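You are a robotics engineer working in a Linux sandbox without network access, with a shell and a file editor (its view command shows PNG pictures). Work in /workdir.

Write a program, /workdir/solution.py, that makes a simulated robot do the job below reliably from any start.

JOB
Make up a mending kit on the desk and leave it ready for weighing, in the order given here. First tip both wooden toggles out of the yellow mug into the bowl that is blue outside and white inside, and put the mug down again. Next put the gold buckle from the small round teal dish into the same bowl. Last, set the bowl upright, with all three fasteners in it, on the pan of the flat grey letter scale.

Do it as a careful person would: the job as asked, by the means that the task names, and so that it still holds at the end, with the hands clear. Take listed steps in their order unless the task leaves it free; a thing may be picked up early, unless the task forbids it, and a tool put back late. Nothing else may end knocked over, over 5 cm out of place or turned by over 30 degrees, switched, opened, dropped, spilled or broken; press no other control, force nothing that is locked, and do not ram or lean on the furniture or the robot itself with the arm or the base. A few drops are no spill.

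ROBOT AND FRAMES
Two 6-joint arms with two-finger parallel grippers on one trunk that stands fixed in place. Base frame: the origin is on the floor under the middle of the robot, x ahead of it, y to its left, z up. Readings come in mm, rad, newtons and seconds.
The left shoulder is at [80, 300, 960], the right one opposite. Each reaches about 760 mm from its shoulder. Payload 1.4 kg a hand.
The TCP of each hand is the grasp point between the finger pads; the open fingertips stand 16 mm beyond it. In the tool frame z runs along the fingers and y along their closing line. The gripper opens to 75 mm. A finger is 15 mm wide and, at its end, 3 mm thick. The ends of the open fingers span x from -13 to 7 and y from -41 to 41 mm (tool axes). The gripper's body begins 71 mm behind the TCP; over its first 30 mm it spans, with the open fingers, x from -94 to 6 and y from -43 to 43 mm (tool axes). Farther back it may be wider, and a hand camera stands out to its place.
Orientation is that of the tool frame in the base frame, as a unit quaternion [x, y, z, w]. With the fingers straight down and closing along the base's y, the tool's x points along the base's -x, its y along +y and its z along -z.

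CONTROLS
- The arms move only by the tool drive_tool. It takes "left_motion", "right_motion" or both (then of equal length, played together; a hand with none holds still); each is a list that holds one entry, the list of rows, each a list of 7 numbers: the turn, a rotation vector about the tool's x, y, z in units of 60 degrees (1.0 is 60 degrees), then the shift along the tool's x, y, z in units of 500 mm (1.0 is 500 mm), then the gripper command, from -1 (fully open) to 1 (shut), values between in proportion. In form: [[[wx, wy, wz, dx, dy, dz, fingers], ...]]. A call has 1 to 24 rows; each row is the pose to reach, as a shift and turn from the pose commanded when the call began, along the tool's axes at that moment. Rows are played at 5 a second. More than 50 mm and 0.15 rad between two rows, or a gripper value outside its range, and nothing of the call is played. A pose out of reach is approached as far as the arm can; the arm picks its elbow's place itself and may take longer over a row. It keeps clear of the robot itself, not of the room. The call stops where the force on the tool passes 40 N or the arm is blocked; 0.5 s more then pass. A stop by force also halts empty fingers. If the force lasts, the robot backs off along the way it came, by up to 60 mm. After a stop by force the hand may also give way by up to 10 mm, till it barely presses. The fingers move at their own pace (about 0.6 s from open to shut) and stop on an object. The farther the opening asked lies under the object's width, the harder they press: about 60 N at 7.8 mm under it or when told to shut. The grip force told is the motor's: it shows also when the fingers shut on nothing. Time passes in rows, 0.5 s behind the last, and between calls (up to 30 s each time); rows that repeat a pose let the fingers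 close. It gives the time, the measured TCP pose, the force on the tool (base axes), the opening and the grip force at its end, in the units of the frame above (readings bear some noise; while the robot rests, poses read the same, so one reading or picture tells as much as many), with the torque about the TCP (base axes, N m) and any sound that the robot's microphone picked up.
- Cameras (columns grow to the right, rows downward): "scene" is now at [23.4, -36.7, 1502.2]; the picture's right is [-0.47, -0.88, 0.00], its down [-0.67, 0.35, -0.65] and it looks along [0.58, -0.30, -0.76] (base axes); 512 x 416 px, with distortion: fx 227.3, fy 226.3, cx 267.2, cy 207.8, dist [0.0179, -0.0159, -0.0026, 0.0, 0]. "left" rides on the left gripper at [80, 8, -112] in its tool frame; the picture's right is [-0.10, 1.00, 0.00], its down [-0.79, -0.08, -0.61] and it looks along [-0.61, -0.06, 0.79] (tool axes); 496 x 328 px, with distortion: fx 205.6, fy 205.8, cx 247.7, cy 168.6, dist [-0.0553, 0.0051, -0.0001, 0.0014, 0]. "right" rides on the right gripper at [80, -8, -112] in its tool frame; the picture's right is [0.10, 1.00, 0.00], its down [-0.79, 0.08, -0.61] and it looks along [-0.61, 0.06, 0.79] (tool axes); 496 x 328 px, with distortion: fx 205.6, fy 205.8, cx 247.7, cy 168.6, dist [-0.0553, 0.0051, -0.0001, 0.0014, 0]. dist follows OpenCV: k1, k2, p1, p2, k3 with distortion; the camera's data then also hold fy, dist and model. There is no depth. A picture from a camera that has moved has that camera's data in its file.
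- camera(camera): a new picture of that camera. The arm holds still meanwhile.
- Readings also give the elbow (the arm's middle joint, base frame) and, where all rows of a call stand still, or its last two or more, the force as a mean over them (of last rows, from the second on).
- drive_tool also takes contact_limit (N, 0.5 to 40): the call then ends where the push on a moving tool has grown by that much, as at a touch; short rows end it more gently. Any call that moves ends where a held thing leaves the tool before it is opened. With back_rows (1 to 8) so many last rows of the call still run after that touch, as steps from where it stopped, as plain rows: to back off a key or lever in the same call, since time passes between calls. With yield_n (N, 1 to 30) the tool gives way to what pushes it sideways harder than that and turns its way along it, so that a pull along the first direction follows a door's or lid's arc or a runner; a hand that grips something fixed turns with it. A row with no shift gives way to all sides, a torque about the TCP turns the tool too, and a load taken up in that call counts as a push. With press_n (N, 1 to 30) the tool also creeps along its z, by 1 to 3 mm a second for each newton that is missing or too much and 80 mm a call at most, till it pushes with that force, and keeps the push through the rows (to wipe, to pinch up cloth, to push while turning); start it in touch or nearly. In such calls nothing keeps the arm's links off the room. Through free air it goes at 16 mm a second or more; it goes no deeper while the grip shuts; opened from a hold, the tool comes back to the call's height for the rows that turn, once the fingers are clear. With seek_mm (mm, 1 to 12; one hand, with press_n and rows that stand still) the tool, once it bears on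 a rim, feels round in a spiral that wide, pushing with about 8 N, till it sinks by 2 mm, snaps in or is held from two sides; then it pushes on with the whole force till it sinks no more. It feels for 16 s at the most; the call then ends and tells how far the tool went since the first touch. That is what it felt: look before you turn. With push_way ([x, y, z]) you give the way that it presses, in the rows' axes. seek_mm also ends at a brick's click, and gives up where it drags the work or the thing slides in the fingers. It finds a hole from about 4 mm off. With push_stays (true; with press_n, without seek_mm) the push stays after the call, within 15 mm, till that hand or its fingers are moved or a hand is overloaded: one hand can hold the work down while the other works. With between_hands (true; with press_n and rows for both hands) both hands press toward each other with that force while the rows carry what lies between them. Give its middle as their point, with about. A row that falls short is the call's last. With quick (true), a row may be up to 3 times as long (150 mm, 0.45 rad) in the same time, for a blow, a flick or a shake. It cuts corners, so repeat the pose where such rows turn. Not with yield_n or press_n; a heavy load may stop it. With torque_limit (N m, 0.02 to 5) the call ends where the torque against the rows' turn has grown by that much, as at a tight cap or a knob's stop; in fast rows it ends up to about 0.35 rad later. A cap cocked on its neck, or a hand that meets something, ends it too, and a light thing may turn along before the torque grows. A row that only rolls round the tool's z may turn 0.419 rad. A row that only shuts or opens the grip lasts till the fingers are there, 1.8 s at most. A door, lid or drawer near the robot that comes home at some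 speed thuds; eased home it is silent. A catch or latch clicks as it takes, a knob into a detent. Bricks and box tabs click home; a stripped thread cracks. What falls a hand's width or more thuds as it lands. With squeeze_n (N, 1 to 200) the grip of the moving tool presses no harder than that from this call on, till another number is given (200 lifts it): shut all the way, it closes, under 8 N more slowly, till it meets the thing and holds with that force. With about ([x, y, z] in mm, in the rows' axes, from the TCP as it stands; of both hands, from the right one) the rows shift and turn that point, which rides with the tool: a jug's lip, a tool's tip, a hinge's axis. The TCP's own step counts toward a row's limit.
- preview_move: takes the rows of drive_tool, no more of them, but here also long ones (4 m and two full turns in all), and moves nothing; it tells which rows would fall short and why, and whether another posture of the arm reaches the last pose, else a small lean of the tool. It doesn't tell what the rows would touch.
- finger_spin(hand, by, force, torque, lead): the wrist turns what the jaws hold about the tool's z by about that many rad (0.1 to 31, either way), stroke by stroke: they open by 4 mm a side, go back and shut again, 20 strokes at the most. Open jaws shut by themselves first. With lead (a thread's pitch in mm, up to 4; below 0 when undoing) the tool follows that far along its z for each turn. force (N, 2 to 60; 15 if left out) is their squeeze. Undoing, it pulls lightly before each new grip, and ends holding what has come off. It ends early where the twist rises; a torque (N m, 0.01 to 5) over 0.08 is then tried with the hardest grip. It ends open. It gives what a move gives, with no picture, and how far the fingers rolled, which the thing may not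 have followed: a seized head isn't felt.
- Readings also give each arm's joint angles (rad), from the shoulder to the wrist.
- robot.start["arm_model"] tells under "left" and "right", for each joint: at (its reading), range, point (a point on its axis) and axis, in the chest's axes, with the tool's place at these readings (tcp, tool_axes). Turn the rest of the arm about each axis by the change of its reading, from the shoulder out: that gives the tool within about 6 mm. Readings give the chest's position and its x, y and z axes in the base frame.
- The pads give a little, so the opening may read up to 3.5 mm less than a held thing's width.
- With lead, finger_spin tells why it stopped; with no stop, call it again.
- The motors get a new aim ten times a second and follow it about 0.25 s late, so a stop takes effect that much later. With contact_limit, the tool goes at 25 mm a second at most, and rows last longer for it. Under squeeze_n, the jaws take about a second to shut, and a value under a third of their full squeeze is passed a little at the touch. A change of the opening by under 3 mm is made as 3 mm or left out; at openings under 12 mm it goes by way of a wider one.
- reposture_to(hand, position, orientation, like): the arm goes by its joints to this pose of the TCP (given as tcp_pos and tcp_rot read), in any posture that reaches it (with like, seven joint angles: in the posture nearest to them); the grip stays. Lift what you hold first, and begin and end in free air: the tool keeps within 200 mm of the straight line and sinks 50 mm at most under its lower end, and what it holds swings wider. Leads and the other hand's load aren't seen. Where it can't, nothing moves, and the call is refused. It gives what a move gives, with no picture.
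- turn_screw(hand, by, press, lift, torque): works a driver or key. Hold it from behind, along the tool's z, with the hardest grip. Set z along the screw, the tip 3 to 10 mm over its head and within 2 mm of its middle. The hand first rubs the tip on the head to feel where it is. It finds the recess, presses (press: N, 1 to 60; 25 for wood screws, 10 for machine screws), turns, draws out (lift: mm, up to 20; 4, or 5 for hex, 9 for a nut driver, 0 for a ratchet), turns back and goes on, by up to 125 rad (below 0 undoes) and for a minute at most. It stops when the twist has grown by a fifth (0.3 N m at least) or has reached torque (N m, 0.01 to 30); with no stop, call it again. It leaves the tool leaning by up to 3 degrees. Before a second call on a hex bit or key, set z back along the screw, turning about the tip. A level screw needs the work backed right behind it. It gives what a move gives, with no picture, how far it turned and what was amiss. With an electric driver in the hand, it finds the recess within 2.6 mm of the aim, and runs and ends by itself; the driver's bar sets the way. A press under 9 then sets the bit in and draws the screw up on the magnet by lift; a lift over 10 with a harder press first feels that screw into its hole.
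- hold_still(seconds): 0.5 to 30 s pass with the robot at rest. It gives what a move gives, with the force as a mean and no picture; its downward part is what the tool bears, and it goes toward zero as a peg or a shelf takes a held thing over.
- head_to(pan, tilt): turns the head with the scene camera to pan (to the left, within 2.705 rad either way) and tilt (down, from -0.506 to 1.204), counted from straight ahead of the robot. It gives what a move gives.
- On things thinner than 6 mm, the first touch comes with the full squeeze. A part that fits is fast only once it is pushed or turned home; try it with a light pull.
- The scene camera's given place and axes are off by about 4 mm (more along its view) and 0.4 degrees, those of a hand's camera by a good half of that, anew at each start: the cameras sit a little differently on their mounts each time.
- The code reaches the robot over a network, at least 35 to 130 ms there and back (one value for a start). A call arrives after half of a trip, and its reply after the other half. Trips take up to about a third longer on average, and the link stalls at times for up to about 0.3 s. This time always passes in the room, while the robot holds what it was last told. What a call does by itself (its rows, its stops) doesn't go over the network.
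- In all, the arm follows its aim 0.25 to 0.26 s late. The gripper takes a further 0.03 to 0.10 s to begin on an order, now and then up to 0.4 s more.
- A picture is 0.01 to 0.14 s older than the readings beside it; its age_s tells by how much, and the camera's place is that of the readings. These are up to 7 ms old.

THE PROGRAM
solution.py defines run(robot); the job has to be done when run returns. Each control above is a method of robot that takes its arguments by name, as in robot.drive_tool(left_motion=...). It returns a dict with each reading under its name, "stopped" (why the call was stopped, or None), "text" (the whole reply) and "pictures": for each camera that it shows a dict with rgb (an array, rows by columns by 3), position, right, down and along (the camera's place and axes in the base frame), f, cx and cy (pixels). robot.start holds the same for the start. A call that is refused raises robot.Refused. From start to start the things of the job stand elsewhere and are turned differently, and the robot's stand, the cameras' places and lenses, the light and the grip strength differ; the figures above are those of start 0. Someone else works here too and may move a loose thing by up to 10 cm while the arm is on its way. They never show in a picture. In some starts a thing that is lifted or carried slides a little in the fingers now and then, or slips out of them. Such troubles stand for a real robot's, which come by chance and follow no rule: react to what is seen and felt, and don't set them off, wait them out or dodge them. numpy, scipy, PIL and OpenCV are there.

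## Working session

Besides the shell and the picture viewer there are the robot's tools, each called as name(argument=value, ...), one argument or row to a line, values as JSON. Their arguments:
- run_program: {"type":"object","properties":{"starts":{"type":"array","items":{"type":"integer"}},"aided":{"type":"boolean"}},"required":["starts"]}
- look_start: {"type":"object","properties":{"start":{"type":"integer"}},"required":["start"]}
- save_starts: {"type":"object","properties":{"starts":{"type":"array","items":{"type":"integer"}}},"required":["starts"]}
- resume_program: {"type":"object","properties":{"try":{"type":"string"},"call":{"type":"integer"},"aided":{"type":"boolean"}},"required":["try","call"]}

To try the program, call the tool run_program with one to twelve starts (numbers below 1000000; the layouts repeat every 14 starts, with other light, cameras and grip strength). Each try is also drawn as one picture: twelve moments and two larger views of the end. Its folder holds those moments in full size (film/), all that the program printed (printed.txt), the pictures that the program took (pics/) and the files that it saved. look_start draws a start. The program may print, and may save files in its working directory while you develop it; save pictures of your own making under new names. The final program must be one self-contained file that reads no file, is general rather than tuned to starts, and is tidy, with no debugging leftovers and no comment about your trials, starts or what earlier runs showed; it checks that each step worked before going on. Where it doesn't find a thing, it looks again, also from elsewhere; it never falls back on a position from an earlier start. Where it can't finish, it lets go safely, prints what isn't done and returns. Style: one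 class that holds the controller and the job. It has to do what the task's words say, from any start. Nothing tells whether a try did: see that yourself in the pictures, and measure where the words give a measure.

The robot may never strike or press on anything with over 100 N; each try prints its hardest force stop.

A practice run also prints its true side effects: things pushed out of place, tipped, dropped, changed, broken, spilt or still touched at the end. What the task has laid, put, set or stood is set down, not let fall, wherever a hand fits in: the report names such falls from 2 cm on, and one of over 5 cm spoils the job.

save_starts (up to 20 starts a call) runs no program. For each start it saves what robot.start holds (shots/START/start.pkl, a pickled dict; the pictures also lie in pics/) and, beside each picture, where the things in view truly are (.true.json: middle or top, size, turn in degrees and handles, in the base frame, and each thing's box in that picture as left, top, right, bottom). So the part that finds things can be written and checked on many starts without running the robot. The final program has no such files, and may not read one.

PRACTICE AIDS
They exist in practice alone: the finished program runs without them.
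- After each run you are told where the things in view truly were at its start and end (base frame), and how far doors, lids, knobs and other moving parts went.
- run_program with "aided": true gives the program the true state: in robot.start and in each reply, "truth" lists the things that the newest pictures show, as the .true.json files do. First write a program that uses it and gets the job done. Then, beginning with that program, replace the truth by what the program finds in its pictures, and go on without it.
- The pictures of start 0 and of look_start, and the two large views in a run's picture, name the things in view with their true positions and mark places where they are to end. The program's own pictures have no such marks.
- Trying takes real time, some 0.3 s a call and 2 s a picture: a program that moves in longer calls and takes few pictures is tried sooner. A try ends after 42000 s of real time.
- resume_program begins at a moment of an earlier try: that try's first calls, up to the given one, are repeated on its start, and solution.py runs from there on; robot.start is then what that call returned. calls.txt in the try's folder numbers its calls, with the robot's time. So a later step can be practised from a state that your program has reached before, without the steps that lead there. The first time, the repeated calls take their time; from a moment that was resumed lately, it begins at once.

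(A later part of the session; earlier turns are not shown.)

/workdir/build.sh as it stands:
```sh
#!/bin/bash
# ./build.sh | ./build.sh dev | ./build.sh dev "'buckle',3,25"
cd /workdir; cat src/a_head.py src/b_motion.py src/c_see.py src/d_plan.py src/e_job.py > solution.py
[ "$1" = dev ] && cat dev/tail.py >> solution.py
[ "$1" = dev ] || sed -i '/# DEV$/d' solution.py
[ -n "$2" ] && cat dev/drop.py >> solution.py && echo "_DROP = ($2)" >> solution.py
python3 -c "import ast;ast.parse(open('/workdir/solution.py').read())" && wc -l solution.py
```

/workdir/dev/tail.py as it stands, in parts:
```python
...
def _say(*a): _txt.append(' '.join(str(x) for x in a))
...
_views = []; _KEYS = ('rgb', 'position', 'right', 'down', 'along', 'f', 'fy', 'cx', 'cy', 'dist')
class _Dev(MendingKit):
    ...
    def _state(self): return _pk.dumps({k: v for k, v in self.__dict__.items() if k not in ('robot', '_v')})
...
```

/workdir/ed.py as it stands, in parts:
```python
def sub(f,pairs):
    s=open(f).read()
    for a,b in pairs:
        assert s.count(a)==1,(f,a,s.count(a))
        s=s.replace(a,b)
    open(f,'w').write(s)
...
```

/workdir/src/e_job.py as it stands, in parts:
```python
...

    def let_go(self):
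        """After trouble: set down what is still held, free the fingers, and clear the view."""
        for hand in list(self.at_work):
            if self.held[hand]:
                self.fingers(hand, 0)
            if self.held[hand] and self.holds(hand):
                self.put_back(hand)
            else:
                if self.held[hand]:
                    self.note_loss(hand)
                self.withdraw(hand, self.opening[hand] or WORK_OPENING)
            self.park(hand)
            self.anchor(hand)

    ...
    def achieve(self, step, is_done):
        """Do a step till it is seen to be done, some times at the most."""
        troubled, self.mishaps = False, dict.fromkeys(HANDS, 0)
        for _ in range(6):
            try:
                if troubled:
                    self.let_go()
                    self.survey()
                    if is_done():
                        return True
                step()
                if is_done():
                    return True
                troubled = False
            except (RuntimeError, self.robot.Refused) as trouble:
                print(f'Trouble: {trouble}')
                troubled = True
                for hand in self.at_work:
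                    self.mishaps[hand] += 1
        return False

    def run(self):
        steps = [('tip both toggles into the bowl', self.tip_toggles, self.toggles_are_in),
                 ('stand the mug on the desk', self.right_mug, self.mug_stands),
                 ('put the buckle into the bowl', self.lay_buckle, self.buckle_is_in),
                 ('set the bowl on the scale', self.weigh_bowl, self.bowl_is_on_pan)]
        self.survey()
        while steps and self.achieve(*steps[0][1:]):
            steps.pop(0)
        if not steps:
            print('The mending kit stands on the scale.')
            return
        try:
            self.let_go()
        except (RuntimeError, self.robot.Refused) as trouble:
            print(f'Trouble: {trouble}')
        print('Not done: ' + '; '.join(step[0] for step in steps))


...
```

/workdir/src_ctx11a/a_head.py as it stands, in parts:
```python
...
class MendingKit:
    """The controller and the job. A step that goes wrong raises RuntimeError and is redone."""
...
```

run_program(
  starts=[1000,1001,1003,1004,1005,1006,1007,1012],
)

```text
start 1000: the program ran to its end; ended at 157 s after 93 calls; force stops 0; side effects: none; picture: runs/039_start1000/film.png
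truly, at the start (base frame, mm): mug middle [507.0, -137.0, 807.0], turned 179.0 degrees; cereal bowl middle [488.0, 23.0, 794.0], turned -25.0 degrees; belt buckle middle [533.0, 262.0, 766.0], turned 179.0 degrees; letter scale pan top [736.0, -60.0, 778.0], turned 179.0 degrees; trinket dish middle [533.0, 262.0, 771.0], turned 179.0 degrees; ink pad middle [516.0, -518.0, 766.0], turned -91.0 degrees; rubber stamp middle [596.0, -519.0, 794.0], turned -91.0 degrees; flat battery middle [699.0, -397.0, 766.0], turned -178.0 degrees; thread spool middle [706.0, 408.0, 787.0], turned -139.0 degrees; flat battery middle [698.0, -425.0, 766.0], turned 174.0 degrees; battery charger middle [736.0, -302.0, 776.0], turned -91.0 degrees; sewing machine switch middle [738.0, 393.0, 795.0], turned to -0.0 degrees (shut 0.0, open 20.0); sewing speed dial middle [752.0, 424.0, 875.0], turned to 0.0 degrees (shut 0.0, open 70.0); charger contact 3 middle [765.0, -314.0, 790.0], slid to -0.0 (shut 0.0, open 4.0); charger contact 2 middle [766.0, -292.0, 790.0], slid to -0.0 (shut 0.0, open 4.0); charger contact 4 middle [765.0, -336.0, 790.0], slid to -0.0 (shut 0.0, open 4.0)
truly, at the end (base frame, mm): mug middle [510.0, -132.0, 807.0], turned 173.0 degrees; cereal bowl middle [735.0, -63.0, 812.0], turned -58.0 degrees; wooden toggle middle [742.0, -72.0, 791.0], turned 79.0 degrees; wooden toggle middle [727.0, -58.0, 791.0], turned -142.0 degrees; belt buckle middle [744.0, -80.0, 799.0], turned -136.0 degrees; letter scale pan top [736.0, -60.0, 778.0], turned 179.0 degrees; trinket dish middle [536.0, 263.0, 771.0], turned 179.0 degrees; ink pad middle [516.0, -518.0, 766.0], turned -91.0 degrees; rubber stamp middle [596.0, -519.0, 794.0], turned -91.0 degrees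; thread spool middle [706.0, 408.0, 787.0], turned -139.0 degrees; battery charger middle [736.0, -302.0, 776.0], turned -91.0 degrees; sewing machine switch middle [738.0, 393.0, 795.0], turned to -0.0 degrees (shut 0.0, open 20.0); sewing speed dial middle [752.0, 424.0, 875.0], turned to 0.0 degrees (shut 0.0, open 70.0); empty bobbin middle [703.0, 488.0, 766.0], turned 179.0 degrees; stitch selector middle [752.0, 424.0, 965.0], turned to 0.0 degrees (shut 0.0, open 70.0); letter scale middle [737.0, -42.0, 769.0], turned 179.0 degrees
truly, parts that move: sewing machine switch turns from 0 (shut) to 20 (open) degrees: -0 at the start, -0 to -0 on the way, -0 at the end; sewing speed dial turns from 0 (shut) to 70 (open) degrees: 0 at the start, 0 to 0 on the way, 0 at the end; charger contact 3 slides from 0 (shut) to 4 (open) mm: -0 at the start, -0 to -0 on the way, -0 at the end; charger contact 2 slides from 0 (shut) to 4 (open) mm: -0 at the start, -0 to -0 on the way, -0 at the end; charger contact 4 slides from 0 (shut) to 4 (open) mm: -0 at the start, -0 to -0 on the way, -0 at the end; stitch selector turns from 0 (shut) to 70 (open) degrees: 0 at the start, 0 to 0 on the way, 0 at the end; letter scale tare button slides from 0 (shut) to 2 (open) mm: -0 at the start, -0 to -0 on the way, -0 at the end; charger contact 1 slides from 0 (shut) to 4 (open) mm: -0 at the start, -0 to -0 on the way, -0 at the end
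The mending kit stands on the scale.

start 1001: the program ran to its end; ended at 147 s after 91 calls; force stops 0; side effects: none; picture: runs/039_start1001/film.png
truly, at the start (base frame, mm): mug middle [656.0, -133.0, 807.0], turned -129.0 degrees; cereal bowl middle [461.0, 7.0, 794.0], turned -136.0 degrees; belt buckle middle [355.0, 131.0, 766.0], turned -129.0 degrees; letter scale pan top [735.0, 96.0, 778.0], turned -129.0 degrees; sewing speed dial middle [360.0, 403.0, 875.0], turned to 0.0 degrees (shut 0.0, open 70.0); sewing machine switch middle [376.0, 372.0, 795.0], turned to -0.0 degrees (shut 0.0, open 20.0); thread spool middle [345.0, 357.0, 787.0], turned -86.0 degrees; stitch selector middle [360.0, 403.0, 965.0], turned to 0.0 degrees (shut 0.0, open 70.0); handwheel middle [460.0, 418.0, 975.0], turned to -0.0 degrees (shut 0.0, open 360.0); empty bobbin middle [279.0, 403.0, 766.0], turned -129.0 degrees; trinket dish middle [355.0, 131.0, 771.0], turned -129.0 degrees; sewing machine middle [299.0, 548.0, 926.0], turned -39.0 degrees; letter scale tare button middle [619.0, 118.0, 779.0], slid to -0.0 (shut 0.0, open 2.0); stapler middle [721.0, 363.0, 776.0], turned -119.0 degrees; stapler arm middle [720.0, 362.0, 801.0], turned to -0.0 degrees (shut 0.0, open 9.0); bobbin cover middle [149.0, 576.0, 830.0], slid to 0.0 (shut 0.0, open 28.0)
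truly, at the end (base frame, mm): mug middle [660.0, -130.0, 807.0], turned -128.0 degrees; cereal bowl middle [732.0, 86.0, 812.0], turned -93.0 degrees; letter scale pan top [735.0, 96.0, 778.0], turned -129.0 degrees; sewing machine switch middle [376.0, 372.0, 795.0], turned to -0.0 degrees (shut 0.0, open 20.0); thread spool middle [345.0, 357.0, 787.0], turned -86.0 degrees; sewing speed dial middle [360.0, 403.0, 875.0], turned to 0.0 degrees (shut 0.0, open 70.0); stitch selector middle [360.0, 403.0, 965.0], turned to 0.0 degrees (shut 0.0, open 70.0); trinket dish middle [355.0, 128.0, 771.0], turned -129.0 degrees; handwheel middle [460.0, 418.0, 975.0], turned to -0.0 degrees (shut 0.0, open 360.0); empty bobbin middle [279.0, 403.0, 766.0], turned -129.0 degrees; sewing machine middle [299.0, 548.0, 926.0], turned -39.0 degrees; letter scale tare button middle [619.0, 118.0, 779.0], slid to -0.0 (shut 0.0, open 2.0); stapler middle [721.0, 363.0, 776.0], turned -119.0 degrees; stapler arm middle [720.0, 362.0, 801.0], turned to -0.0 degrees (shut 0.0, open 9.0); letter scale middle [721.0, 107.0, 769.0], turned -129.0 degrees; bobbin cover middle [149.0, 576.0, 830.0], slid to 0.0 (shut 0.0, open 28.0)
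truly, parts that move: sewing speed dial turns from 0 (shut) to 70 (open) degrees: 0 at the start, 0 to 0 on the way, 0 at the end; sewing machine switch turns from 0 (shut) to 20 (open) degrees: -0 at the start, -0 to -0 on the way, -0 at the end; stitch selector turns from 0 (shut) to 70 (open) degrees: 0 at the start, 0 to 0 on the way, 0 at the end; handwheel turns from 0 (shut) to 360 (open) degrees: -0 at the start, -0 to -0 on the way, -0 at the end; letter scale tare button slides from 0 (shut) to 2 (open) mm: -0 at the start, -0 to -0 on the way, -0 at the end; stapler arm turns from 0 (shut) to 9 (open) degrees: -0 at the start, -0 to -0 on the way, -0 at the end; bobbin cover slides from 0 (shut) to 28 (open) mm: 0 at the start, 0 to 0 on the way, 0 at the end; charger contact 1 slides from 0 (shut) to 4 (open) mm: -0 at the start, -0 to -0 on the way, -0 at the end
The mending kit stands on the scale.

start 1003: the program ran to its end; ended at 139 s after 90 calls; force stops 0; side effects: none; picture: runs/039_start1003/film.png
truly, at the start (base frame, mm): mug middle [646.0, -177.0, 807.0], turned -128.0 degrees; cereal bowl middle [514.0, -92.0, 794.0], turned 26.0 degrees; belt buckle middle [343.0, 85.0, 766.0], turned -128.0 degrees; letter scale pan top [722.0, 53.0, 778.0], turned -128.0 degrees; handwheel middle [445.0, 373.0, 975.0], turned to -0.0 degrees (shut 0.0, open 360.0); sewing machine switch middle [361.0, 327.0, 795.0], turned to -0.0 degrees (shut 0.0, open 20.0); sewing speed dial middle [344.0, 357.0, 875.0], turned to 0.0 degrees (shut 0.0, open 70.0); thread spool middle [330.0, 311.0, 787.0], turned -85.0 degrees; stapler arm middle [706.0, 319.0, 801.0], turned to -0.0 degrees (shut 0.0, open 9.0); stapler middle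 [706.0, 320.0, 776.0], turned -118.0 degrees; sewing machine cord middle [573.0, 521.0, 775.0]; empty bobbin middle [264.0, 357.0, 766.0], turned -128.0 degrees; letter scale tare button middle [607.0, 74.0, 779.0], slid to -0.0 (shut 0.0, open 2.0); sewing machine middle [282.0, 501.0, 926.0], turned -38.0 degrees; trinket dish middle [343.0, 85.0, 771.0], turned -128.0 degrees; sewing machine plug middle [665.0, 592.0, 870.0], turned -38.0 degrees
truly, at the end (base frame, mm): mug middle [649.0, -175.0, 807.0], turned -127.0 degrees; cereal bowl middle [730.0, 50.0, 812.0], turned 73.0 degrees; letter scale pan top [722.0, 53.0, 778.0], turned -128.0 degrees; sewing machine switch middle [361.0, 327.0, 795.0], turned to -0.0 degrees (shut 0.0, open 20.0); sewing speed dial middle [344.0, 357.0, 875.0], turned to 0.0 degrees (shut 0.0, open 70.0); thread spool middle [330.0, 311.0, 787.0], turned -85.0 degrees; stapler arm middle [706.0, 319.0, 801.0], turned to -0.0 degrees (shut 0.0, open 9.0); stapler middle [706.0, 320.0, 776.0], turned -118.0 degrees; trinket dish middle [350.0, 82.0, 771.0], turned -129.0 degrees; empty bobbin middle [264.0, 357.0, 766.0], turned -128.0 degrees; sewing machine cord middle [573.0, 521.0, 775.0]; letter scale middle [708.0, 64.0, 769.0], turned -128.0 degrees; sewing machine middle [282.0, 501.0, 926.0], turned -38.0 degrees
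truly, parts that move: handwheel turns from 0 (shut) to 360 (open) degrees: -0 at the start, -0 to -0 on the way, -0 at the end; sewing machine switch turns from 0 (shut) to 20 (open) degrees: -0 at the start, -0 to -0 on the way, -0 at the end; sewing speed dial turns from 0 (shut) to 70 (open) degrees: 0 at the start, 0 to 0 on the way, 0 at the end; stapler arm turns from 0 (shut) to 9 (open) degrees: -0 at the start, -0 to -0 on the way, -0 at the end; letter scale tare button slides from 0 (shut) to 2 (open) mm: -0 at the start, -0 to -0 on the way, -0 at the end; stitch selector turns from 0 (shut) to 70 (open) degrees: 0 at the start, 0 to 0 on the way, 0 at the end; winder spindle turns from 0 (shut) to 360 (open) degrees: 0 at the start, 0 to 0 on the way, 0 at the end; charger contact 1 slides from 0 (shut) to 4 (open) mm: -0 at the start, -0 to -0 on the way, -0 at the end
The mending kit stands on the scale.

start 1004: the program ran to its end; ended at 165 s after 98 calls; force stops 0; side effects: none; picture: runs/039_start1004/film.png
truly, at the start (base frame, mm): mug middle [437.0, -206.0, 807.0], turned -175.0 degrees; cereal bowl middle [433.0, -18.0, 794.0], turned -139.0 degrees; belt buckle middle [417.0, 194.0, 766.0], turned -175.0 degrees; letter scale pan top [656.0, -103.0, 778.0], turned -175.0 degrees; trinket dish middle [417.0, 194.0, 771.0], turned -175.0 degrees; thread spool middle [571.0, 359.0, 787.0], turned -132.0 degrees; sewing speed dial middle [615.0, 380.0, 875.0], turned to 0.0 degrees (shut 0.0, open 70.0); sewing machine switch middle [604.0, 347.0, 795.0], turned to -0.0 degrees (shut 0.0, open 20.0); stitch selector middle [615.0, 380.0, 965.0], turned to 0.0 degrees (shut 0.0, open 70.0); battery charger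 middle [684.0, -343.0, 776.0], turned -85.0 degrees; handwheel middle [696.0, 319.0, 975.0], turned to -0.0 degrees (shut 0.0, open 360.0); ink pad middle [491.0, -583.0, 766.0], turned -85.0 degrees; charger contact 1 middle [710.0, -308.0, 790.0], slid to -0.0 (shut 0.0, open 4.0); charger contact 2 middle [712.0, -329.0, 790.0], slid to -0.0 (shut 0.0, open 4.0); charger contact 3 middle [714.0, -351.0, 790.0], slid to -0.0 (shut 0.0, open 4.0); rubber stamp middle [571.0, -575.0, 794.0], turned -85.0 degrees
truly, at the end (base frame, mm): mug middle [442.0, -208.0, 807.0], turned -174.0 degrees; cereal bowl middle [653.0, -106.0, 812.0], turned 110.0 degrees; wooden toggle middle [669.0, -124.0, 796.0], turned 89.0 degrees; wooden toggle middle [657.0, -103.0, 791.0], turned 34.0 degrees; belt buckle middle [635.0, -114.0, 794.0], turned 113.0 degrees; letter scale pan top [656.0, -103.0, 778.0], turned -175.0 degrees; trinket dish middle [420.0, 196.0, 771.0], turned -175.0 degrees; thread spool middle [571.0, 359.0, 787.0], turned -132.0 degrees; sewing machine switch middle [604.0, 347.0, 795.0], turned to -0.0 degrees (shut 0.0, open 20.0); handwheel middle [696.0, 319.0, 975.0], turned to -0.0 degrees (shut 0.0, open 360.0); battery charger middle [684.0, -343.0, 776.0], turned -85.0 degrees; letter scale middle [654.0, -85.0, 769.0], turned -175.0 degrees; flat battery middle [658.0, -441.0, 766.0], turned -171.0 degrees; ink pad middle [491.0, -583.0, 766.0], turned -85.0 degrees; winder spindle middle [689.0, 391.0, 1033.0], turned to 0.0 degrees (shut 0.0, open 360.0); flat battery middle [661.0, -469.0, 766.0], turned -180.0 degrees
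truly, parts that move: sewing speed dial turns from 0 (shut) to 70 (open) degrees: 0 at the start, 0 to 0 on the way, 0 at the end; sewing machine switch turns from 0 (shut) to 20 (open) degrees: -0 at the start, -0 to -0 on the way, -0 at the end; stitch selector turns from 0 (shut) to 70 (open) degrees: 0 at the start, 0 to 0 on the way, 0 at the end; handwheel turns from 0 (shut) to 360 (open) degrees: -0 at the start, -0 to -0 on the way, -0 at the end; charger contact 1 slides from 0 (shut) to 4 (open) mm: -0 at the start, -0 to -0 on the way, -0 at the end; charger contact 2 slides from 0 (shut) to 4 (open) mm: -0 at the start, -0 to -0 on the way, -0 at the end; charger contact 3 slides from 0 (shut) to 4 (open) mm: -0 at the start, -0 to -0 on the way, -0 at the end; letter scale tare button slides from 0 (shut) to 2 (open) mm: -0 at the start, -0 to -0 on the way, -0 at the end
The mending kit stands on the scale.

start 1005: the program ran to its end; ended at 142 s after 89 calls; force stops 0; side effects: none; picture: runs/039_start1005/film.png
truly, at the start (base frame, mm): mug middle [599.0, -284.0, 807.0], turned -139.0 degrees; cereal bowl middle [457.0, -132.0, 794.0], turned 114.0 degrees; belt buckle middle [351.0, 30.0, 766.0], turned -139.0 degrees; letter scale pan top [718.0, -74.0, 778.0], turned -139.0 degrees; sewing speed dial middle [405.0, 297.0, 875.0], turned to 0.0 degrees (shut 0.0, open 70.0); sewing machine switch middle [416.0, 264.0, 795.0], turned to -0.0 degrees (shut 0.0, open 20.0); handwheel middle [507.0, 294.0, 975.0], turned to -0.0 degrees (shut 0.0, open 360.0); thread spool middle [382.0, 255.0, 787.0], turned -97.0 degrees; stitch selector middle [405.0, 297.0, 965.0], turned to 0.0 degrees (shut 0.0, open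 70.0); empty bobbin middle [326.0, 312.0, 766.0], turned -139.0 degrees; trinket dish middle [351.0, 30.0, 771.0], turned -139.0 degrees; sewing machine middle [372.0, 451.0, 926.0], turned -49.0 degrees; letter scale tare button middle [608.0, -31.0, 779.0], slid to -0.0 (shut 0.0, open 2.0); stapler arm middle [752.0, 191.0, 801.0], turned to -0.0 degrees (shut 0.0, open 9.0); stapler middle [753.0, 192.0, 776.0], turned -129.0 degrees; sewing machine cord middle [661.0, 414.0, 775.0]
truly, at the end (base frame, mm): mug middle [603.0, -283.0, 807.0], turned -135.0 degrees; cereal bowl middle [725.0, -73.0, 812.0], turned 86.0 degrees; sewing speed dial middle [405.0, 297.0, 875.0], turned to 0.0 degrees (shut 0.0, open 70.0); sewing machine switch middle [416.0, 264.0, 795.0], turned to -0.0 degrees (shut 0.0, open 20.0); handwheel middle [507.0, 294.0, 975.0], turned to -0.0 degrees (shut 0.0, open 360.0); thread spool middle [382.0, 255.0, 787.0], turned -97.0 degrees; stitch selector middle [405.0, 297.0, 965.0], turned to 0.0 degrees (shut 0.0, open 70.0); empty bobbin middle [326.0, 312.0, 766.0], turned -139.0 degrees; trinket dish middle [352.0, 31.0, 771.0], turned -139.0 degrees; sewing machine middle [372.0, 451.0, 926.0], turned -49.0 degrees; letter scale tare button middle [608.0, -31.0, 779.0], slid to -0.0 (shut 0.0, open 2.0); stapler arm middle [752.0, 191.0, 801.0], turned to -0.0 degrees (shut 0.0, open 9.0); stapler middle [753.0, 192.0, 776.0], turned -129.0 degrees; sewing machine cord middle [661.0, 414.0, 775.0]; letter scale middle [706.0, -60.0, 769.0], turned -139.0 degrees; sewing machine plug middle [765.0, 466.0, 870.0], turned -49.0 degrees
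truly, parts that move: sewing speed dial turns from 0 (shut) to 70 (open) degrees: 0 at the start, 0 to 0 on the way, 0 at the end; sewing machine switch turns from 0 (shut) to 20 (open) degrees: -0 at the start, -0 to -0 on the way, -0 at the end; handwheel turns from 0 (shut) to 360 (open) degrees: -0 at the start, -0 to -0 on the way, -0 at the end; stitch selector turns from 0 (shut) to 70 (open) degrees: 0 at the start, 0 to 0 on the way, 0 at the end; letter scale tare button slides from 0 (shut) to 2 (open) mm: -0 at the start, -0 to -0 on the way, -0 at the end; stapler arm turns from 0 (shut) to 9 (open) degrees: -0 at the start, -0 to -0 on the way, -0 at the end
The mending kit stands on the scale.

start 1006: the program ran to its end; ended at 213 s after 140 calls; force stops 0; side effects: none; picture: runs/039_start1006/film.png
truly, at the start (base frame, mm): mug middle [663.0, -158.0, 807.0], turned -130.0 degrees; cereal bowl middle [561.0, -23.0, 794.0], turned -119.0 degrees; belt buckle middle [367.0, 112.0, 766.0], turned -130.0 degrees; letter scale pan top [746.0, 70.0, 778.0], turned -130.0 degrees; thread spool middle [361.0, 339.0, 787.0], turned -87.0 degrees; stitch selector middle [377.0, 384.0, 965.0], turned to 0.0 degrees (shut 0.0, open 70.0); sewing machine switch middle [393.0, 353.0, 795.0], turned to -0.0 degrees (shut 0.0, open 20.0); empty bobbin middle [296.0, 386.0, 766.0], turned -130.0 degrees; handwheel middle [478.0, 398.0, 975.0], turned to -0.0 degrees (shut 0.0, open 360.0); sewing machine middle [319.0, 530.0, 926.0], turned -40.0 degrees; trinket dish middle [367.0, 112.0, 771.0], turned -130.0 degrees; stapler middle [737.0, 337.0, 776.0], turned -120.0 degrees; stapler arm middle [737.0, 336.0, 801.0], turned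 to -0.0 degrees (shut 0.0, open 9.0)
truly, at the end (base frame, mm): mug middle [662.0, -156.0, 807.0], turned -121.0 degrees; cereal bowl middle [740.0, 73.0, 812.0], turned -95.0 degrees; belt buckle middle [756.0, 79.0, 799.0], turned 170.0 degrees; letter scale pan top [746.0, 70.0, 778.0], turned -130.0 degrees; thread spool middle [361.0, 339.0, 787.0], turned -87.0 degrees; sewing speed dial middle [377.0, 384.0, 875.0], turned to 0.0 degrees (shut 0.0, open 70.0); stitch selector middle [377.0, 384.0, 965.0], turned to 0.0 degrees (shut 0.0, open 70.0); empty bobbin middle [296.0, 386.0, 766.0], turned -130.0 degrees; trinket dish middle [368.0, 110.0, 771.0], turned -130.0 degrees; sewing machine middle [319.0, 530.0, 926.0], turned -40.0 degrees; letter scale tare button middle [631.0, 94.0, 779.0], slid to -0.0 (shut 0.0, open 2.0)
truly, parts that move: stitch selector turns from 0 (shut) to 70 (open) degrees: 0 at the start, 0 to 0 on the way, 0 at the end; sewing machine switch turns from 0 (shut) to 20 (open) degrees: -0 at the start, -0 to -0 on the way, -0 at the end; handwheel turns from 0 (shut) to 360 (open) degrees: -0 at the start, -0 to -0 on the way, -0 at the end; stapler arm turns from 0 (shut) to 9 (open) degrees: -0 at the start, -0 to -0 on the way, -0 at the end; sewing speed dial turns from 0 (shut) to 70 (open) degrees: 0 at the start, 0 to 0 on the way, 0 at the end; needle bar slides from 0 (shut) to 22 (open) mm: 0.3 at the start, 0.3 to 0.3 on the way, 0.3 at the end; presser bar slides from 0 (shut) to 16 (open) mm: 0 at the start, 0 to 0 on the way, 0 at the end; charger contact 1 slides from 0 (shut) to 4 (open) mm: -0 at the start, -0 to -0 on the way, -0 at the end
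Trouble: something holds the right arm back
The mending kit stands on the scale.

start 1007: the program ran to its end; ended at 149 s after 92 calls; force stops 0; side effects: none; picture: runs/039_start1007/film.png
truly, at the start (base frame, mm): mug middle [461.0, -151.0, 807.0], turned 177.0 degrees; cereal bowl middle [494.0, 90.0, 794.0], turned -84.0 degrees; belt buckle middle [502.0, 247.0, 766.0], turned 177.0 degrees; letter scale pan top [693.0, -82.0, 778.0], turned 177.0 degrees; trinket dish middle [502.0, 247.0, 771.0], turned 177.0 degrees; ink pad middle [457.0, -531.0, 766.0], turned -93.0 degrees; rubber stamp middle [537.0, -536.0, 794.0], turned -93.0 degrees; thread spool middle [680.0, 387.0, 787.0], turned -141.0 degrees; battery charger middle [684.0, -324.0, 776.0], turned -93.0 degrees; charger contact 2 middle [714.0, -315.0, 790.0], slid to -0.0 (shut 0.0, open 4.0); charger contact 1 middle [715.0, -293.0, 790.0], slid to -0.0 (shut 0.0, open 4.0); stitch selector middle [727.0, 402.0, 965.0], turned to 0.0 degrees (shut 0.0, open 70.0); payment slip middle [645.0, -562.0, 760.0], turned -93.0 degrees; letter scale tare button middle [644.0, 25.0, 779.0], slid to -0.0 (shut 0.0, open 2.0); letter scale middle [694.0, -64.0, 769.0], turned 177.0 degrees; handwheel middle [797.0, 328.0, 975.0], turned to -0.0 degrees (shut 0.0, open 360.0)
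truly, at the end (base frame, mm): mug middle [463.0, -152.0, 807.0], turned 175.0 degrees; cereal bowl middle [701.0, -78.0, 812.0], turned -149.0 degrees; wooden toggle middle [698.0, -61.0, 791.0], turned -4.0 degrees; wooden toggle middle [717.0, -90.0, 791.0], turned 56.0 degrees; belt buckle middle [697.0, -95.0, 794.0], turned -13.0 degrees; letter scale pan top [693.0, -82.0, 778.0], turned 177.0 degrees; trinket dish middle [502.0, 247.0, 771.0], turned 177.0 degrees; ink pad middle [457.0, -531.0, 766.0], turned -93.0 degrees; flat battery middle [644.0, -417.0, 766.0], turned -180.0 degrees; battery charger middle [684.0, -324.0, 776.0], turned -93.0 degrees; rubber stamp middle [537.0, -536.0, 794.0], turned -93.0 degrees; thread spool middle [680.0, 387.0, 787.0], turned -141.0 degrees; flat battery middle [642.0, -445.0, 766.0], turned 171.0 degrees; sewing machine switch middle [711.0, 371.0, 795.0], turned to -0.0 degrees (shut 0.0, open 20.0); letter scale tare button middle [644.0, 25.0, 779.0], slid to -0.0 (shut 0.0, open 2.0); sewing speed dial middle [726.0, 402.0, 875.0], turned to 0.0 degrees (shut 0.0, open 70.0)
truly, parts that move: charger contact 2 slides from 0 (shut) to 4 (open) mm: -0 at the start, -0 to -0 on the way, -0 at the end; charger contact 1 slides from 0 (shut) to 4 (open) mm: -0 at the start, -0 to -0 on the way, -0 at the end; stitch selector turns from 0 (shut) to 70 (open) degrees: 0 at the start, 0 to 0 on the way, 0 at the end; letter scale tare button slides from 0 (shut) to 2 (open) mm: -0 at the start, -0 to -0 on the way, -0 at the end; handwheel turns from 0 (shut) to 360 (open) degrees: -0 at the start, -0 to -0 on the way, -0 at the end; charger contact 3 slides from 0 (shut) to 4 (open) mm: -0 at the start, -0 to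 -0 on the way, -0 at the end; charger contact 4 slides from 0 (shut) to 4 (open) mm: -0 at the start, -0 to -0 on the way, -0 at the end; sewing machine switch turns from 0 (shut) to 20 (open) degrees: -0 at the start, -0 to -0 on the way, -0 at the end
The mending kit stands on the scale.

start 1012: the program ran to its end; ended at 331 s after 213 calls; force stops 0; side effects: none; picture: runs/039_start1012/film.png
truly, at the start (base frame, mm): mug middle [669.0, 262.0, 807.0], turned -89.0 degrees; cereal bowl middle [490.0, 250.0, 794.0], turned 135.0 degrees; belt buckle middle [268.0, 271.0, 766.0], turned -89.0 degrees; letter scale pan top [581.0, 488.0, 778.0], turned -89.0 degrees; trinket dish middle [268.0, 271.0, 771.0], turned -89.0 degrees; stitch selector middle [97.0, 483.0, 965.0], turned to 0.0 degrees (shut 0.0, open 70.0); handwheel middle [164.0, 559.0, 975.0], turned to -0.0 degrees (shut 0.0, open 360.0); letter scale tare button middle [479.0, 431.0, 779.0], slid to -0.0 (shut 0.0, open 2.0); winder spindle middle [92.0, 557.0, 1033.0], turned to 0.0 degrees (shut 0.0, open 360.0); sewing machine middle [-43.0, 554.0, 926.0], turned 1.0 degrees; letter scale middle [564.0, 488.0, 769.0], turned -89.0 degrees; stapler middle [399.0, 684.0, 776.0], turned -79.0 degrees; stapler arm middle [399.0, 683.0, 801.0], turned to -0.0 degrees (shut 0.0, open 9.0)
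truly, at the end (base frame, mm): mug middle [645.0, 277.0, 807.0], turned 137.0 degrees; cereal bowl middle [591.0, 491.0, 812.0], turned -159.0 degrees; wooden toggle middle [616.0, 490.0, 791.0], turned -90.0 degrees; wooden toggle middle [573.0, 495.0, 791.0], turned 43.0 degrees; belt buckle middle [603.0, 492.0, 796.0], turned -10.0 degrees; letter scale pan top [581.0, 488.0, 778.0], turned -89.0 degrees; letter scale middle [564.0, 488.0, 769.0], turned -89.0 degrees; battery charger middle [823.0, 499.0, 776.0], turned 1.0 degrees; battery charger cord middle [795.0, 737.0, 772.0]; trinket dish middle [268.0, 273.0, 771.0], turned -89.0 degrees; flat battery middle [919.0, 466.0, 766.0], turned -85.0 degrees; handwheel middle [164.0, 559.0, 975.0], turned to -0.0 degrees (shut 0.0, open 360.0); flat battery middle [947.0, 466.0, 766.0], turned -94.0 degrees; thread spool middle [427.0, 732.0, 1227.0], turned -9.0 degrees
truly, parts that move: stitch selector turns from 0 (shut) to 70 (open) degrees: 0 at the start, 0 to 0 on the way, 0 at the end; handwheel turns from 0 (shut) to 360 (open) degrees: -0 at the start, -0 to -0 on the way, -0 at the end; letter scale tare button slides from 0 (shut) to 2 (open) mm: -0 at the start, -0 to -0 on the way, -0 at the end; winder spindle turns from 0 (shut) to 360 (open) degrees: 0 at the start, 0 to 0 on the way, 0 at the end; stapler arm turns from 0 (shut) to 9 (open) degrees: -0 at the start, -0 to -0 on the way, -0 at the end; charger contact 1 slides from 0 (shut) to 4 (open) mm: -0 at the start, -0 to -0 on the way, -0 at the end; charger contact 2 slides from 0 (shut) to 4 (open) mm: -0 at the start, -0 to -0 on the way, -0 at the end; charger contact 3 slides from 0 (shut) to 4 (open) mm: -0 at the start, -0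 to -0 on the way, -0 at the end
Trouble: the left hand cannot get at the mug
Trouble: the left hand cannot get at the bowl
The mending kit stands on the scale.
```

View /workdir/runs/039_start1006/film.png

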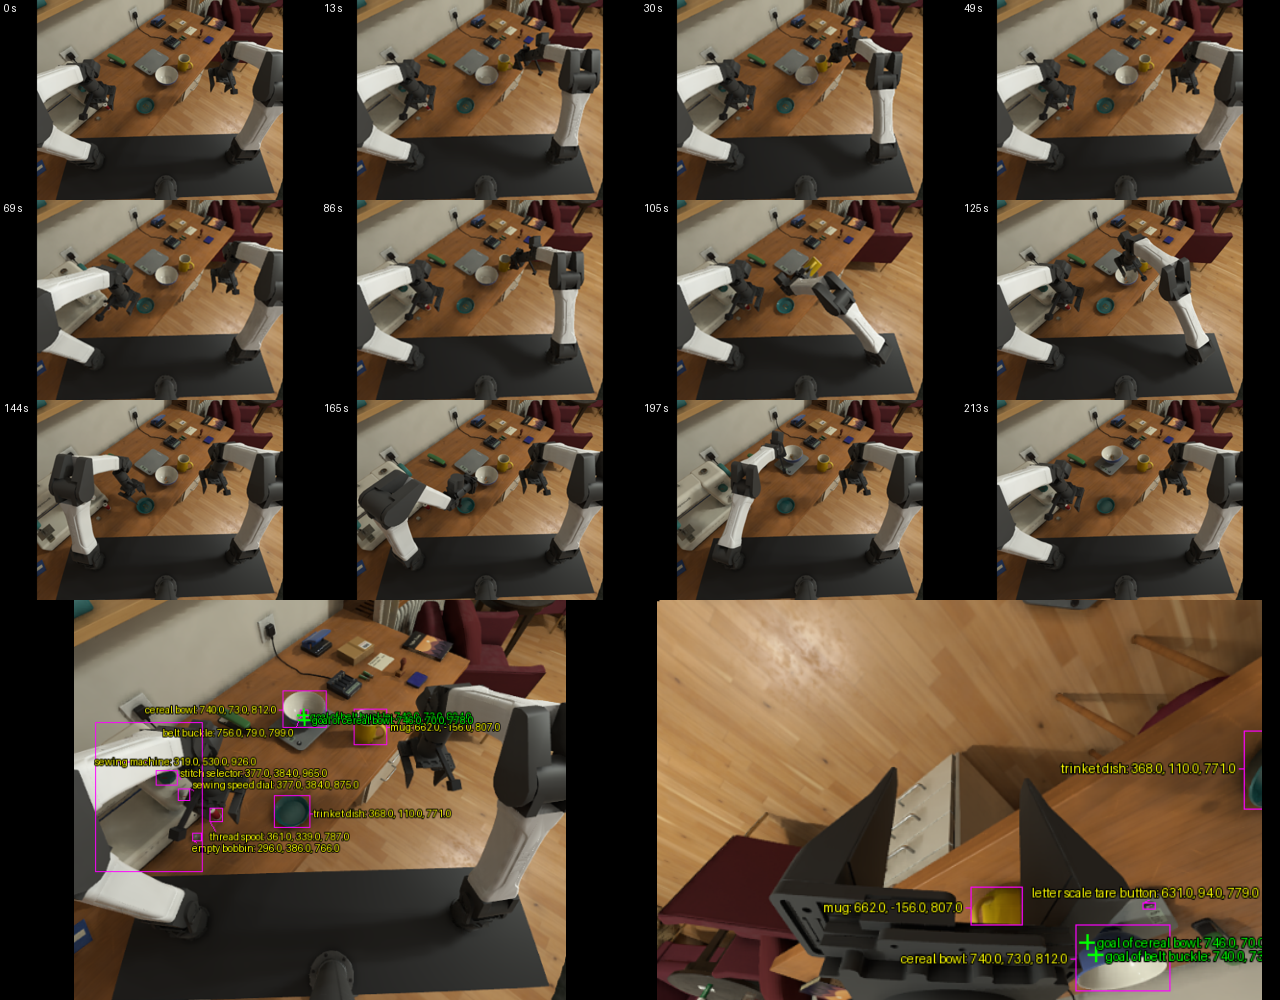

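```bash
cd /workdir && cp -r src src_ctx11b && cp solution.py solution_039.py && ls runs/039_start1006 runs/039_start1006/pics | head -70; cut -c1-110 runs/039_start1006/calls.txt | sed -n 1,60p
```

```text
runs/039_start1006:
calls.txt
film
film.png
pics
printed.txt
solution.py

runs/039_start1006/pics:
000_left.json
000_left.png
000_right.json
000_right.png
000_scene.json
000_scene.png
001_scene.json
001_scene.png
005_right.json
005_right.png
009_scene.json
009_scene.png
010_right.json
010_right.png
016_right.json
016_right.png
024_right.json
024_right.png
034_right.json
034_right.png
046_scene.json
046_scene.png
050_left.json
050_left.png
052_left.json
052_left.png
054_left.json
054_left.png
061_right.json
061_right.png
065_scene.json
065_scene.png
066_right.json
066_right.png
074_right.json
074_right.png
079_right.json
079_right.png
083_scene.json
083_scene.png
084_right.json
084_right.png
100_right.json
100_right.png
101_scene.json
101_scene.png
103_right.json
103_right.png
109_left.json
109_left.png
113_scene.json
113_scene.png
114_left.json
114_left.png
128_scene.json
128_scene.png
136_left.json
136_left.png
138_left.json
138_left.png
141_scene.json
1 0.1 s camera
2 4.8 s drive_tool
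3 8.0 s drive_tool
4 8.1 s camera
5 12.0 s drive_tool
6 13.0 s drive_tool
7 13.1 s camera
8 13.3 s camera
9 14.4 s drive_tool
10 15.6 s drive_tool
11 18.0 s drive_tool
12 19.0 s drive_tool
13 19.1 s camera
14 20.1 s drive_tool
15 21.1 s drive_tool
16 22.1 s drive_tool
17 23.1 s drive_tool
18 24.6 s drive_tool
19 26.4 s drive_tool
20 26.5 s camera
21 28.8 s drive_tool
22 30.0 s drive_tool
23 32.3 s drive_tool
24 33.3 s drive_tool
25 34.2 s drive_tool
26 35.2 s drive_tool
27 36.2 s drive_tool
28 36.3 s camera
29 37.9 s drive_tool
30 39.9 s drive_tool
31 40.9 s drive_tool
32 42.2 s drive_tool
33 43.4 s drive_tool
34 45.5 s drive_tool
35 49.1 s drive_tool
36 50.3 s drive_tool
37 51.1 s reposture_to
38 51.1 s camera
39 53.2 s drive_tool
40 57.4 s drive_tool
41 57.5 s camera
42 59.6 s drive_tool
43 59.6 s camera
44 62.3 s drive_tool
45 62.4 s camera
46 68.9 s drive_tool
47 70.5 s drive_tool
48 71.9 s drive_tool
49 74.9 s drive_tool
50 75.0 s camera
51 78.8 s drive_tool
52 79.9 s drive_tool
53 80.0 s camera
54 80.2 s camera
55 81.3 s drive_tool
56 82.5 s drive_tool
57 84.9 s drive_tool
58 85.9 s drive_tool
59 86.9 s drive_tool
60 87.9 s drive_tool
```

```bash
cd /workdir && ls runs/039_start1006/film; cat > solution.py <<'E'
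def run(robot):
    s=robot.start
    print({k:v for k,v in s.items() if k.startswith('right')})
    print([l for l in s['text'].splitlines() if 'reach' in l])
    r=robot.camera(camera='scene')
    print([t for t in r.get('truth',[]) if t['name'] in('mug','cereal bowl','letter scale')])
    robot.camera(camera='right')
E
```

```text
00_0s.png
01_13s.png
02_30s.png
03_49s.png
04_69s.png
05_86s.png
06_105s.png
07_125s.png
08_144s.png
09_165s.png
10_197s.png
11_213s.png
```

resume_program(
  try="039_start1006",
  call=22,
  aided=true,
)

```text
start 1006: the program ran to its end; ended at 30 s after 2 calls; force stops 0; side effects: mug is still touched; picture: runs/040_start1006/film.png
truly, at the start (base frame, mm): mug middle [663.0, -158.0, 807.0], turned -130.0 degrees; cereal bowl middle [561.0, -23.0, 794.0], turned -119.0 degrees; belt buckle middle [367.0, 112.0, 766.0], turned -130.0 degrees; letter scale pan top [746.0, 70.0, 778.0], turned -130.0 degrees; thread spool middle [361.0, 339.0, 787.0], turned -87.0 degrees; stitch selector middle [377.0, 384.0, 965.0], turned to 0.0 degrees (shut 0.0, open 70.0); sewing machine switch middle [393.0, 353.0, 795.0], turned to -0.0 degrees (shut 0.0, open 20.0); empty bobbin middle [296.0, 386.0, 766.0], turned -130.0 degrees; handwheel middle [478.0, 398.0, 975.0], turned to -0.0 degrees (shut 0.0, open 360.0); sewing machine middle [319.0, 530.0, 926.0], turned -40.0 degrees; trinket dish middle [367.0, 112.0, 771.0], turned -130.0 degrees; stapler middle [737.0, 337.0, 776.0], turned -120.0 degrees; stapler arm middle [737.0, 336.0, 801.0], turned to -0.0 degrees (shut 0.0, open 9.0)
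truly, at the end (base frame, mm): mug middle [657.0, -147.0, 819.0], turned -113.0 degrees; cereal bowl middle [561.0, -23.0, 794.0], turned -119.0 degrees; belt buckle middle [367.0, 112.0, 766.0], turned -130.0 degrees; letter scale pan top [746.0, 70.0, 778.0], turned -130.0 degrees; sewing speed dial middle [377.0, 384.0, 875.0], turned to 0.0 degrees (shut 0.0, open 70.0); thread spool middle [361.0, 339.0, 787.0], turned -87.0 degrees; stitch selector middle [377.0, 384.0, 965.0], turned to 0.0 degrees (shut 0.0, open 70.0); sewing machine switch middle [393.0, 353.0, 795.0], turned to -0.0 degrees (shut 0.0, open 20.0); empty bobbin middle [296.0, 386.0, 766.0], turned -130.0 degrees; handwheel middle [478.0, 398.0, 975.0], turned to -0.0 degrees (shut 0.0, open 360.0); sewing machine middle [319.0, 530.0, 926.0], turned -40.0 degrees; trinket dish middle [367.0, 112.0, 771.0], turned -130.0 degrees; letter scale middle [732.0, 81.0, 769.0], turned -130.0 degrees; battery charger middle [935.0, -81.0, 776.0], turned -40.0 degrees; charger contact 1 middle [929.0, -38.0, 790.0], slid to -0.0 (shut 0.0, open 4.0); charger contact 2 middle [946.0, -52.0, 790.0], slid to -0.0 (shut 0.0, open 4.0)
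truly, parts that move: stitch selector turns from 0 (shut) to 70 (open) degrees: 0 at the start, 0 to 0 on the way, 0 at the end; sewing machine switch turns from 0 (shut) to 20 (open) degrees: -0 at the start, -0 to -0 on the way, -0 at the end; handwheel turns from 0 (shut) to 360 (open) degrees: -0 at the start, -0 to -0 on the way, -0 at the end; stapler arm turns from 0 (shut) to 9 (open) degrees: -0 at the start, -0 to -0 on the way, -0 at the end; sewing speed dial turns from 0 (shut) to 70 (open) degrees: 0 at the start, 0 to 0 on the way, 0 at the end; charger contact 1 slides from 0 (shut) to 4 (open) mm: -0 at the start, -0 to -0 on the way, -0 at the end; charger contact 2 slides from 0 (shut) to 4 (open) mm: -0 at the start, -0 to -0 on the way, -0 at the end
{'right_tcp_pos': [643.1, -175.7, 868.9], 'right_tcp_rot': [-0.532, 0.714, 0.213, 0.402], 'right_wrist_force': [-7.8, 0.4, -0.1], 'right_mean force': [-7.43, 0.51, -0.1], 'right_wrist_torque': [-0.06, -0.1, -0.09], 'right_gripper_width': 13.8, 'right_grasp_force': 54.9, 'right_joint angles': [0.054, 0.997, 0.0, 0.976, 0.59, 0.777, -0.977], 'right_elbow': [301.0, -287.1, 1104.1], "right joints allow a turn about the tool's z of": [1.222, -1.047]}
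[]
[{'name': 'mug', 'centre': [657.0, -147.0, 819.0], 'size': [116.0, 78.0, 95.0], 'yaw': -113.0, 'tilt': 15, 'foot_top_z': [756.0, 882.0], 'handles': [[636.0, -193.0, 840.0]]}, {'name': 'cereal bowl', 'centre': [561.0, -23.0, 794.0], 'size': [150.0, 148.0, 68.0], 'yaw': -119.0, 'tilt': 0, 'foot_top_z': [760.0, 828.0]}, {'name': 'letter scale', 'centre': [732.0, 81.0, 769.0], 'size': [170.0, 220.0, 18.0], 'yaw': -130.0, 'tilt': 0, 'foot_top_z': [760.0, 778.0]}]
```

View /workdir/runs/039_start1012/film.png

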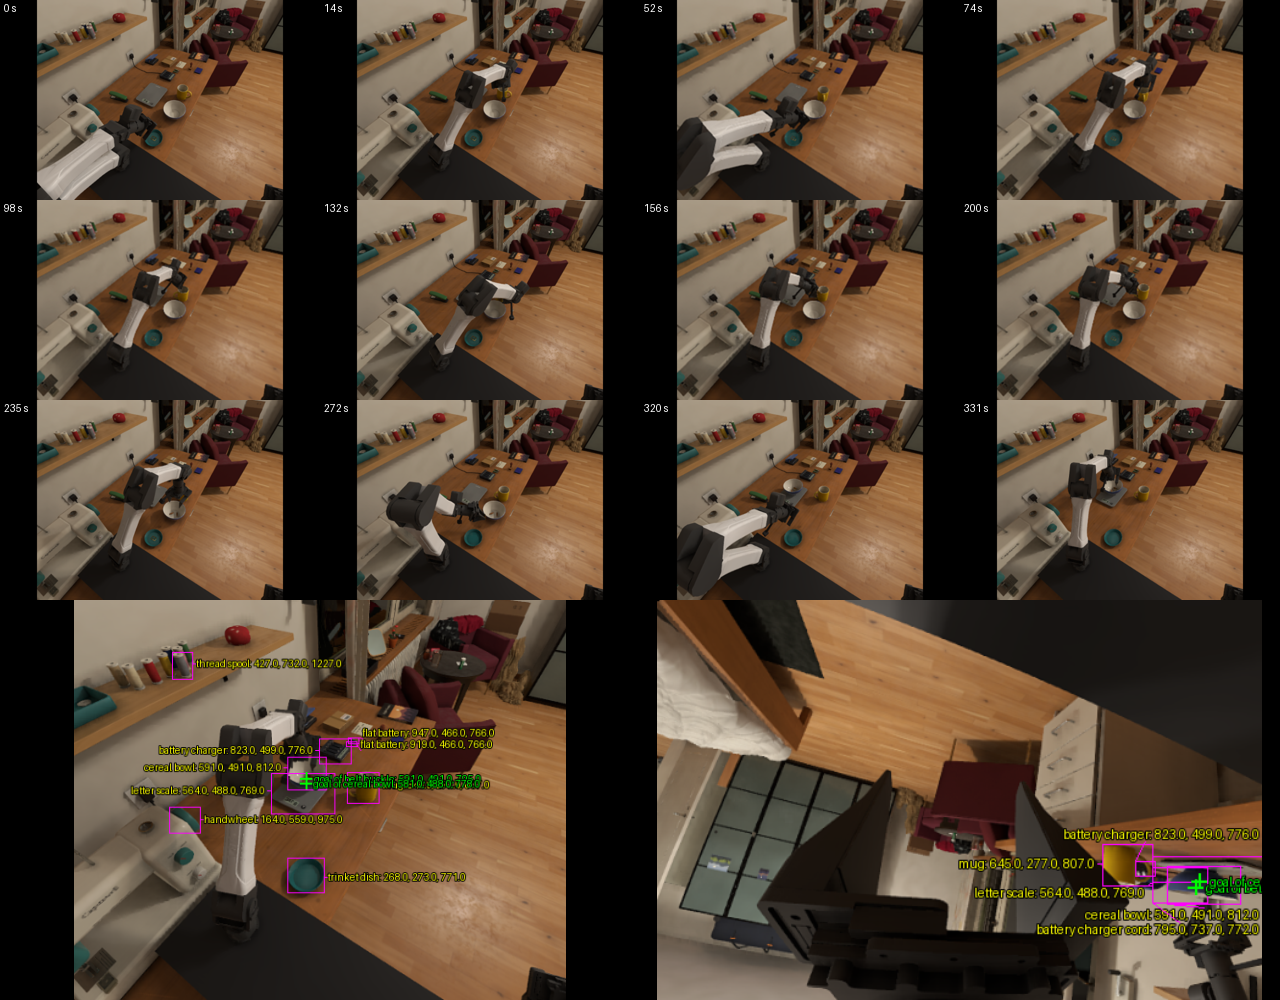

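```bash
cd /workdir && ./build.sh dev && cat t_mock.py
```

```text
1721 solution.py
# kinematic dry run: perfect robot, perfect sight; checks planning code paths
import sys,pickle,time,numpy as np,cv2,types
exec(''.join(open(f'src/{f}.py').read() for f in('a_head','b_motion','c_see','d_plan','e_job')))
from truth import truth
np.set_printoptions(precision=0,suppress=True,linewidth=200)
class Mock:
    Refused=type('Refused',(Exception,),{})
    def __init__(s,d): s.start=d;s.r={k:v for k,v in d.items() if k!='pictures'};s.n=0;s.rows=0;s.worst=1e9
    def reposture_to(s,**kw): return s.r
    def drive_tool(s,**kw):
        for h in HANDS:
            if h+'_motion' in kw:
                rows=np.array(kw[h+'_motion'][0]);assert 1<=len(rows)<=24
                T0=pose_from(Rotation.from_quat(s.r[h+'_tcp_rot']),s.r[h+'_tcp_pos']) if not hasattr(s,h) else getattr(s,h)
                for r in rows:
                    T=T0@pose_from(Rotation.from_rotvec(r[:3]*rad(60)),r[3:6]*500);q=joints_for(h,T)
                    q=q+s.k.sag(h,q,s.k.held[h]); s.trace.append((h,q,s.k.held[h]))
                setattr(s,h,T);T=tool_at(h,q);s.r=dict(s.r);s.r[h+'_tcp_pos']=T[:3,3];s.r[h+'_tcp_rot']=Rotation.from_matrix(T[:3,:3]).as_quat()
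                s.r[h+'_gripper_width']=max((1-rows[-1,6])*37.5,13);s.n+=1;s.rows+=len(rows)
        s.r['stopped']=None;s.r['text']='';return s.r
class K(MendingKit):
    def look(s,camera,everywhere=False): return dict(name=camera,seen={'mug','bowl','dish','scale','buckle'})
    def find_buckle(s,v): return True
    def gauge(s,h): pass
    def touch_down(s,h): s.slide(h,shift(0,0,-7)@s.aimed_tool(h))
    def plan_upending(s,h):
        c,t=MendingKit.plan_upending(s,h);c2,t2=s.plan_laying(h);L=lambda t:np.degrees(np.arccos(-t[...,2,2])).round();s.o+=f' (grasp {np.degrees(np.arcsin(-s.tool(h)[2,0])):.0f} up {c:.0f} {L(t)} z{t[0,2,3]-760:.0f} lay {L(t2)})';return c,t
    def close_in(s,h,n,p):
        t=MendingKit.close_in(s,h,n,p)
        if s.held[h] and s.held[h][0]=='mug':
            m=t@s.held[h][1];s.o+=' {tip cost %.1f tilt %.0f lipz %.0f way %.0f}'%(p(h)[0],np.degrees(np.arccos(m[-1][2,2])),carried(m[-1],ring(39,95))[:,2].min()-760,np.linalg.norm((m[0]-s.things['mug'])[:2,3]))
        return t
    def bowl_contents(s,v): return 2,True
    def pick_up(s,n,p):
        h=MendingKit.pick_up(s,n,p);s.o+=f' {n}:{h}';return h
    def travel(s,h,g):
        s.robot.trace.clear();MendingKit.travel(s,h,g)
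        tr=s.robot.trace;gap=min(s.clearance(h,q,l) for h,q,l in tr[3:]) if len(tr)>3 else 99;m=min(s.margin(h,q,l) for h,q,l in tr)
        top=max([(tool_at(h,q)@l[1])[2,3] for h,q,l in tr if l]+[0])
        s.o+=f' [{gap:.0f},{np.degrees(m):.0f}'+(f',z{top-760:.0f},n{len(tr)}' if top else '')+']'
def kit(s):
    d=pickle.load(open(f'shots/{s}/start.pkl','rb'));t=truth(s);R=Mock(d);R.trace=[]
    k=K(R);R.k=k;k.o=''
    k.things=dict(mug=shift(*t['mug'],DESK)@turn(2,t['yaw']),bowl=shift(*t['bowl'],DESK),dish=shift(*t['dish'],DESK),scale=shift(*t['scale'],778)@turn(2,t['yaw']+np.pi/2))
    b=t['all']['belt buckle'];k.things['buckle']=shift(*b['centre'][:2],764)@turn(2,rad(b['yaw']));return k
if __name__=='__main__':
  for s in range(14):
    k=kit(s);t0=time.time();k.run();print(s,k.o,k.robot.n,k.robot.rows,f'{time.time()-t0:.1f}s')
```

```bash
cd /workdir && python3 - <<'E'
from ed import sub
sub('src/e_job.py',[("""        if not steps:
            print('The mending kit stands on the scale.')
            return
        try:
            self.let_go()
        except (RuntimeError, self.robot.Refused) as trouble:
            print(f'Trouble: {trouble}')
        print('Not done: ' + '; '.join(step[0] for step in steps))
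""","""        try:
            self.let_go()
        except (RuntimeError, self.robot.Refused) as trouble:
            print(f'Trouble: {trouble}')
        if steps:
            print('Not done: ' + '; '.join(step[0] for step in steps))
        else:
            print('The mending kit stands on the scale.')
""")])
sub('dev/tail.py',[("""    def let_go(self):
        _say('LET GO', self.robot.n); MendingKit.let_go(self)
""","""    def let_go(self):
        if self.at_work: _say('LET GO', self.robot.n)
        MendingKit.let_go(self)
    def close_in(self, hand, name, plan):
        try: return MendingKit.close_in(self, hand, name, plan)
        except RuntimeError as e:
            _say('  STOP close_in', self.robot.n, e); _views.append((self.robot.n, hand, 'state', self._state(), {}, self.robot.truth)); raise
""")])
E
./build.sh dev
```

```text
1726 solution.py
```

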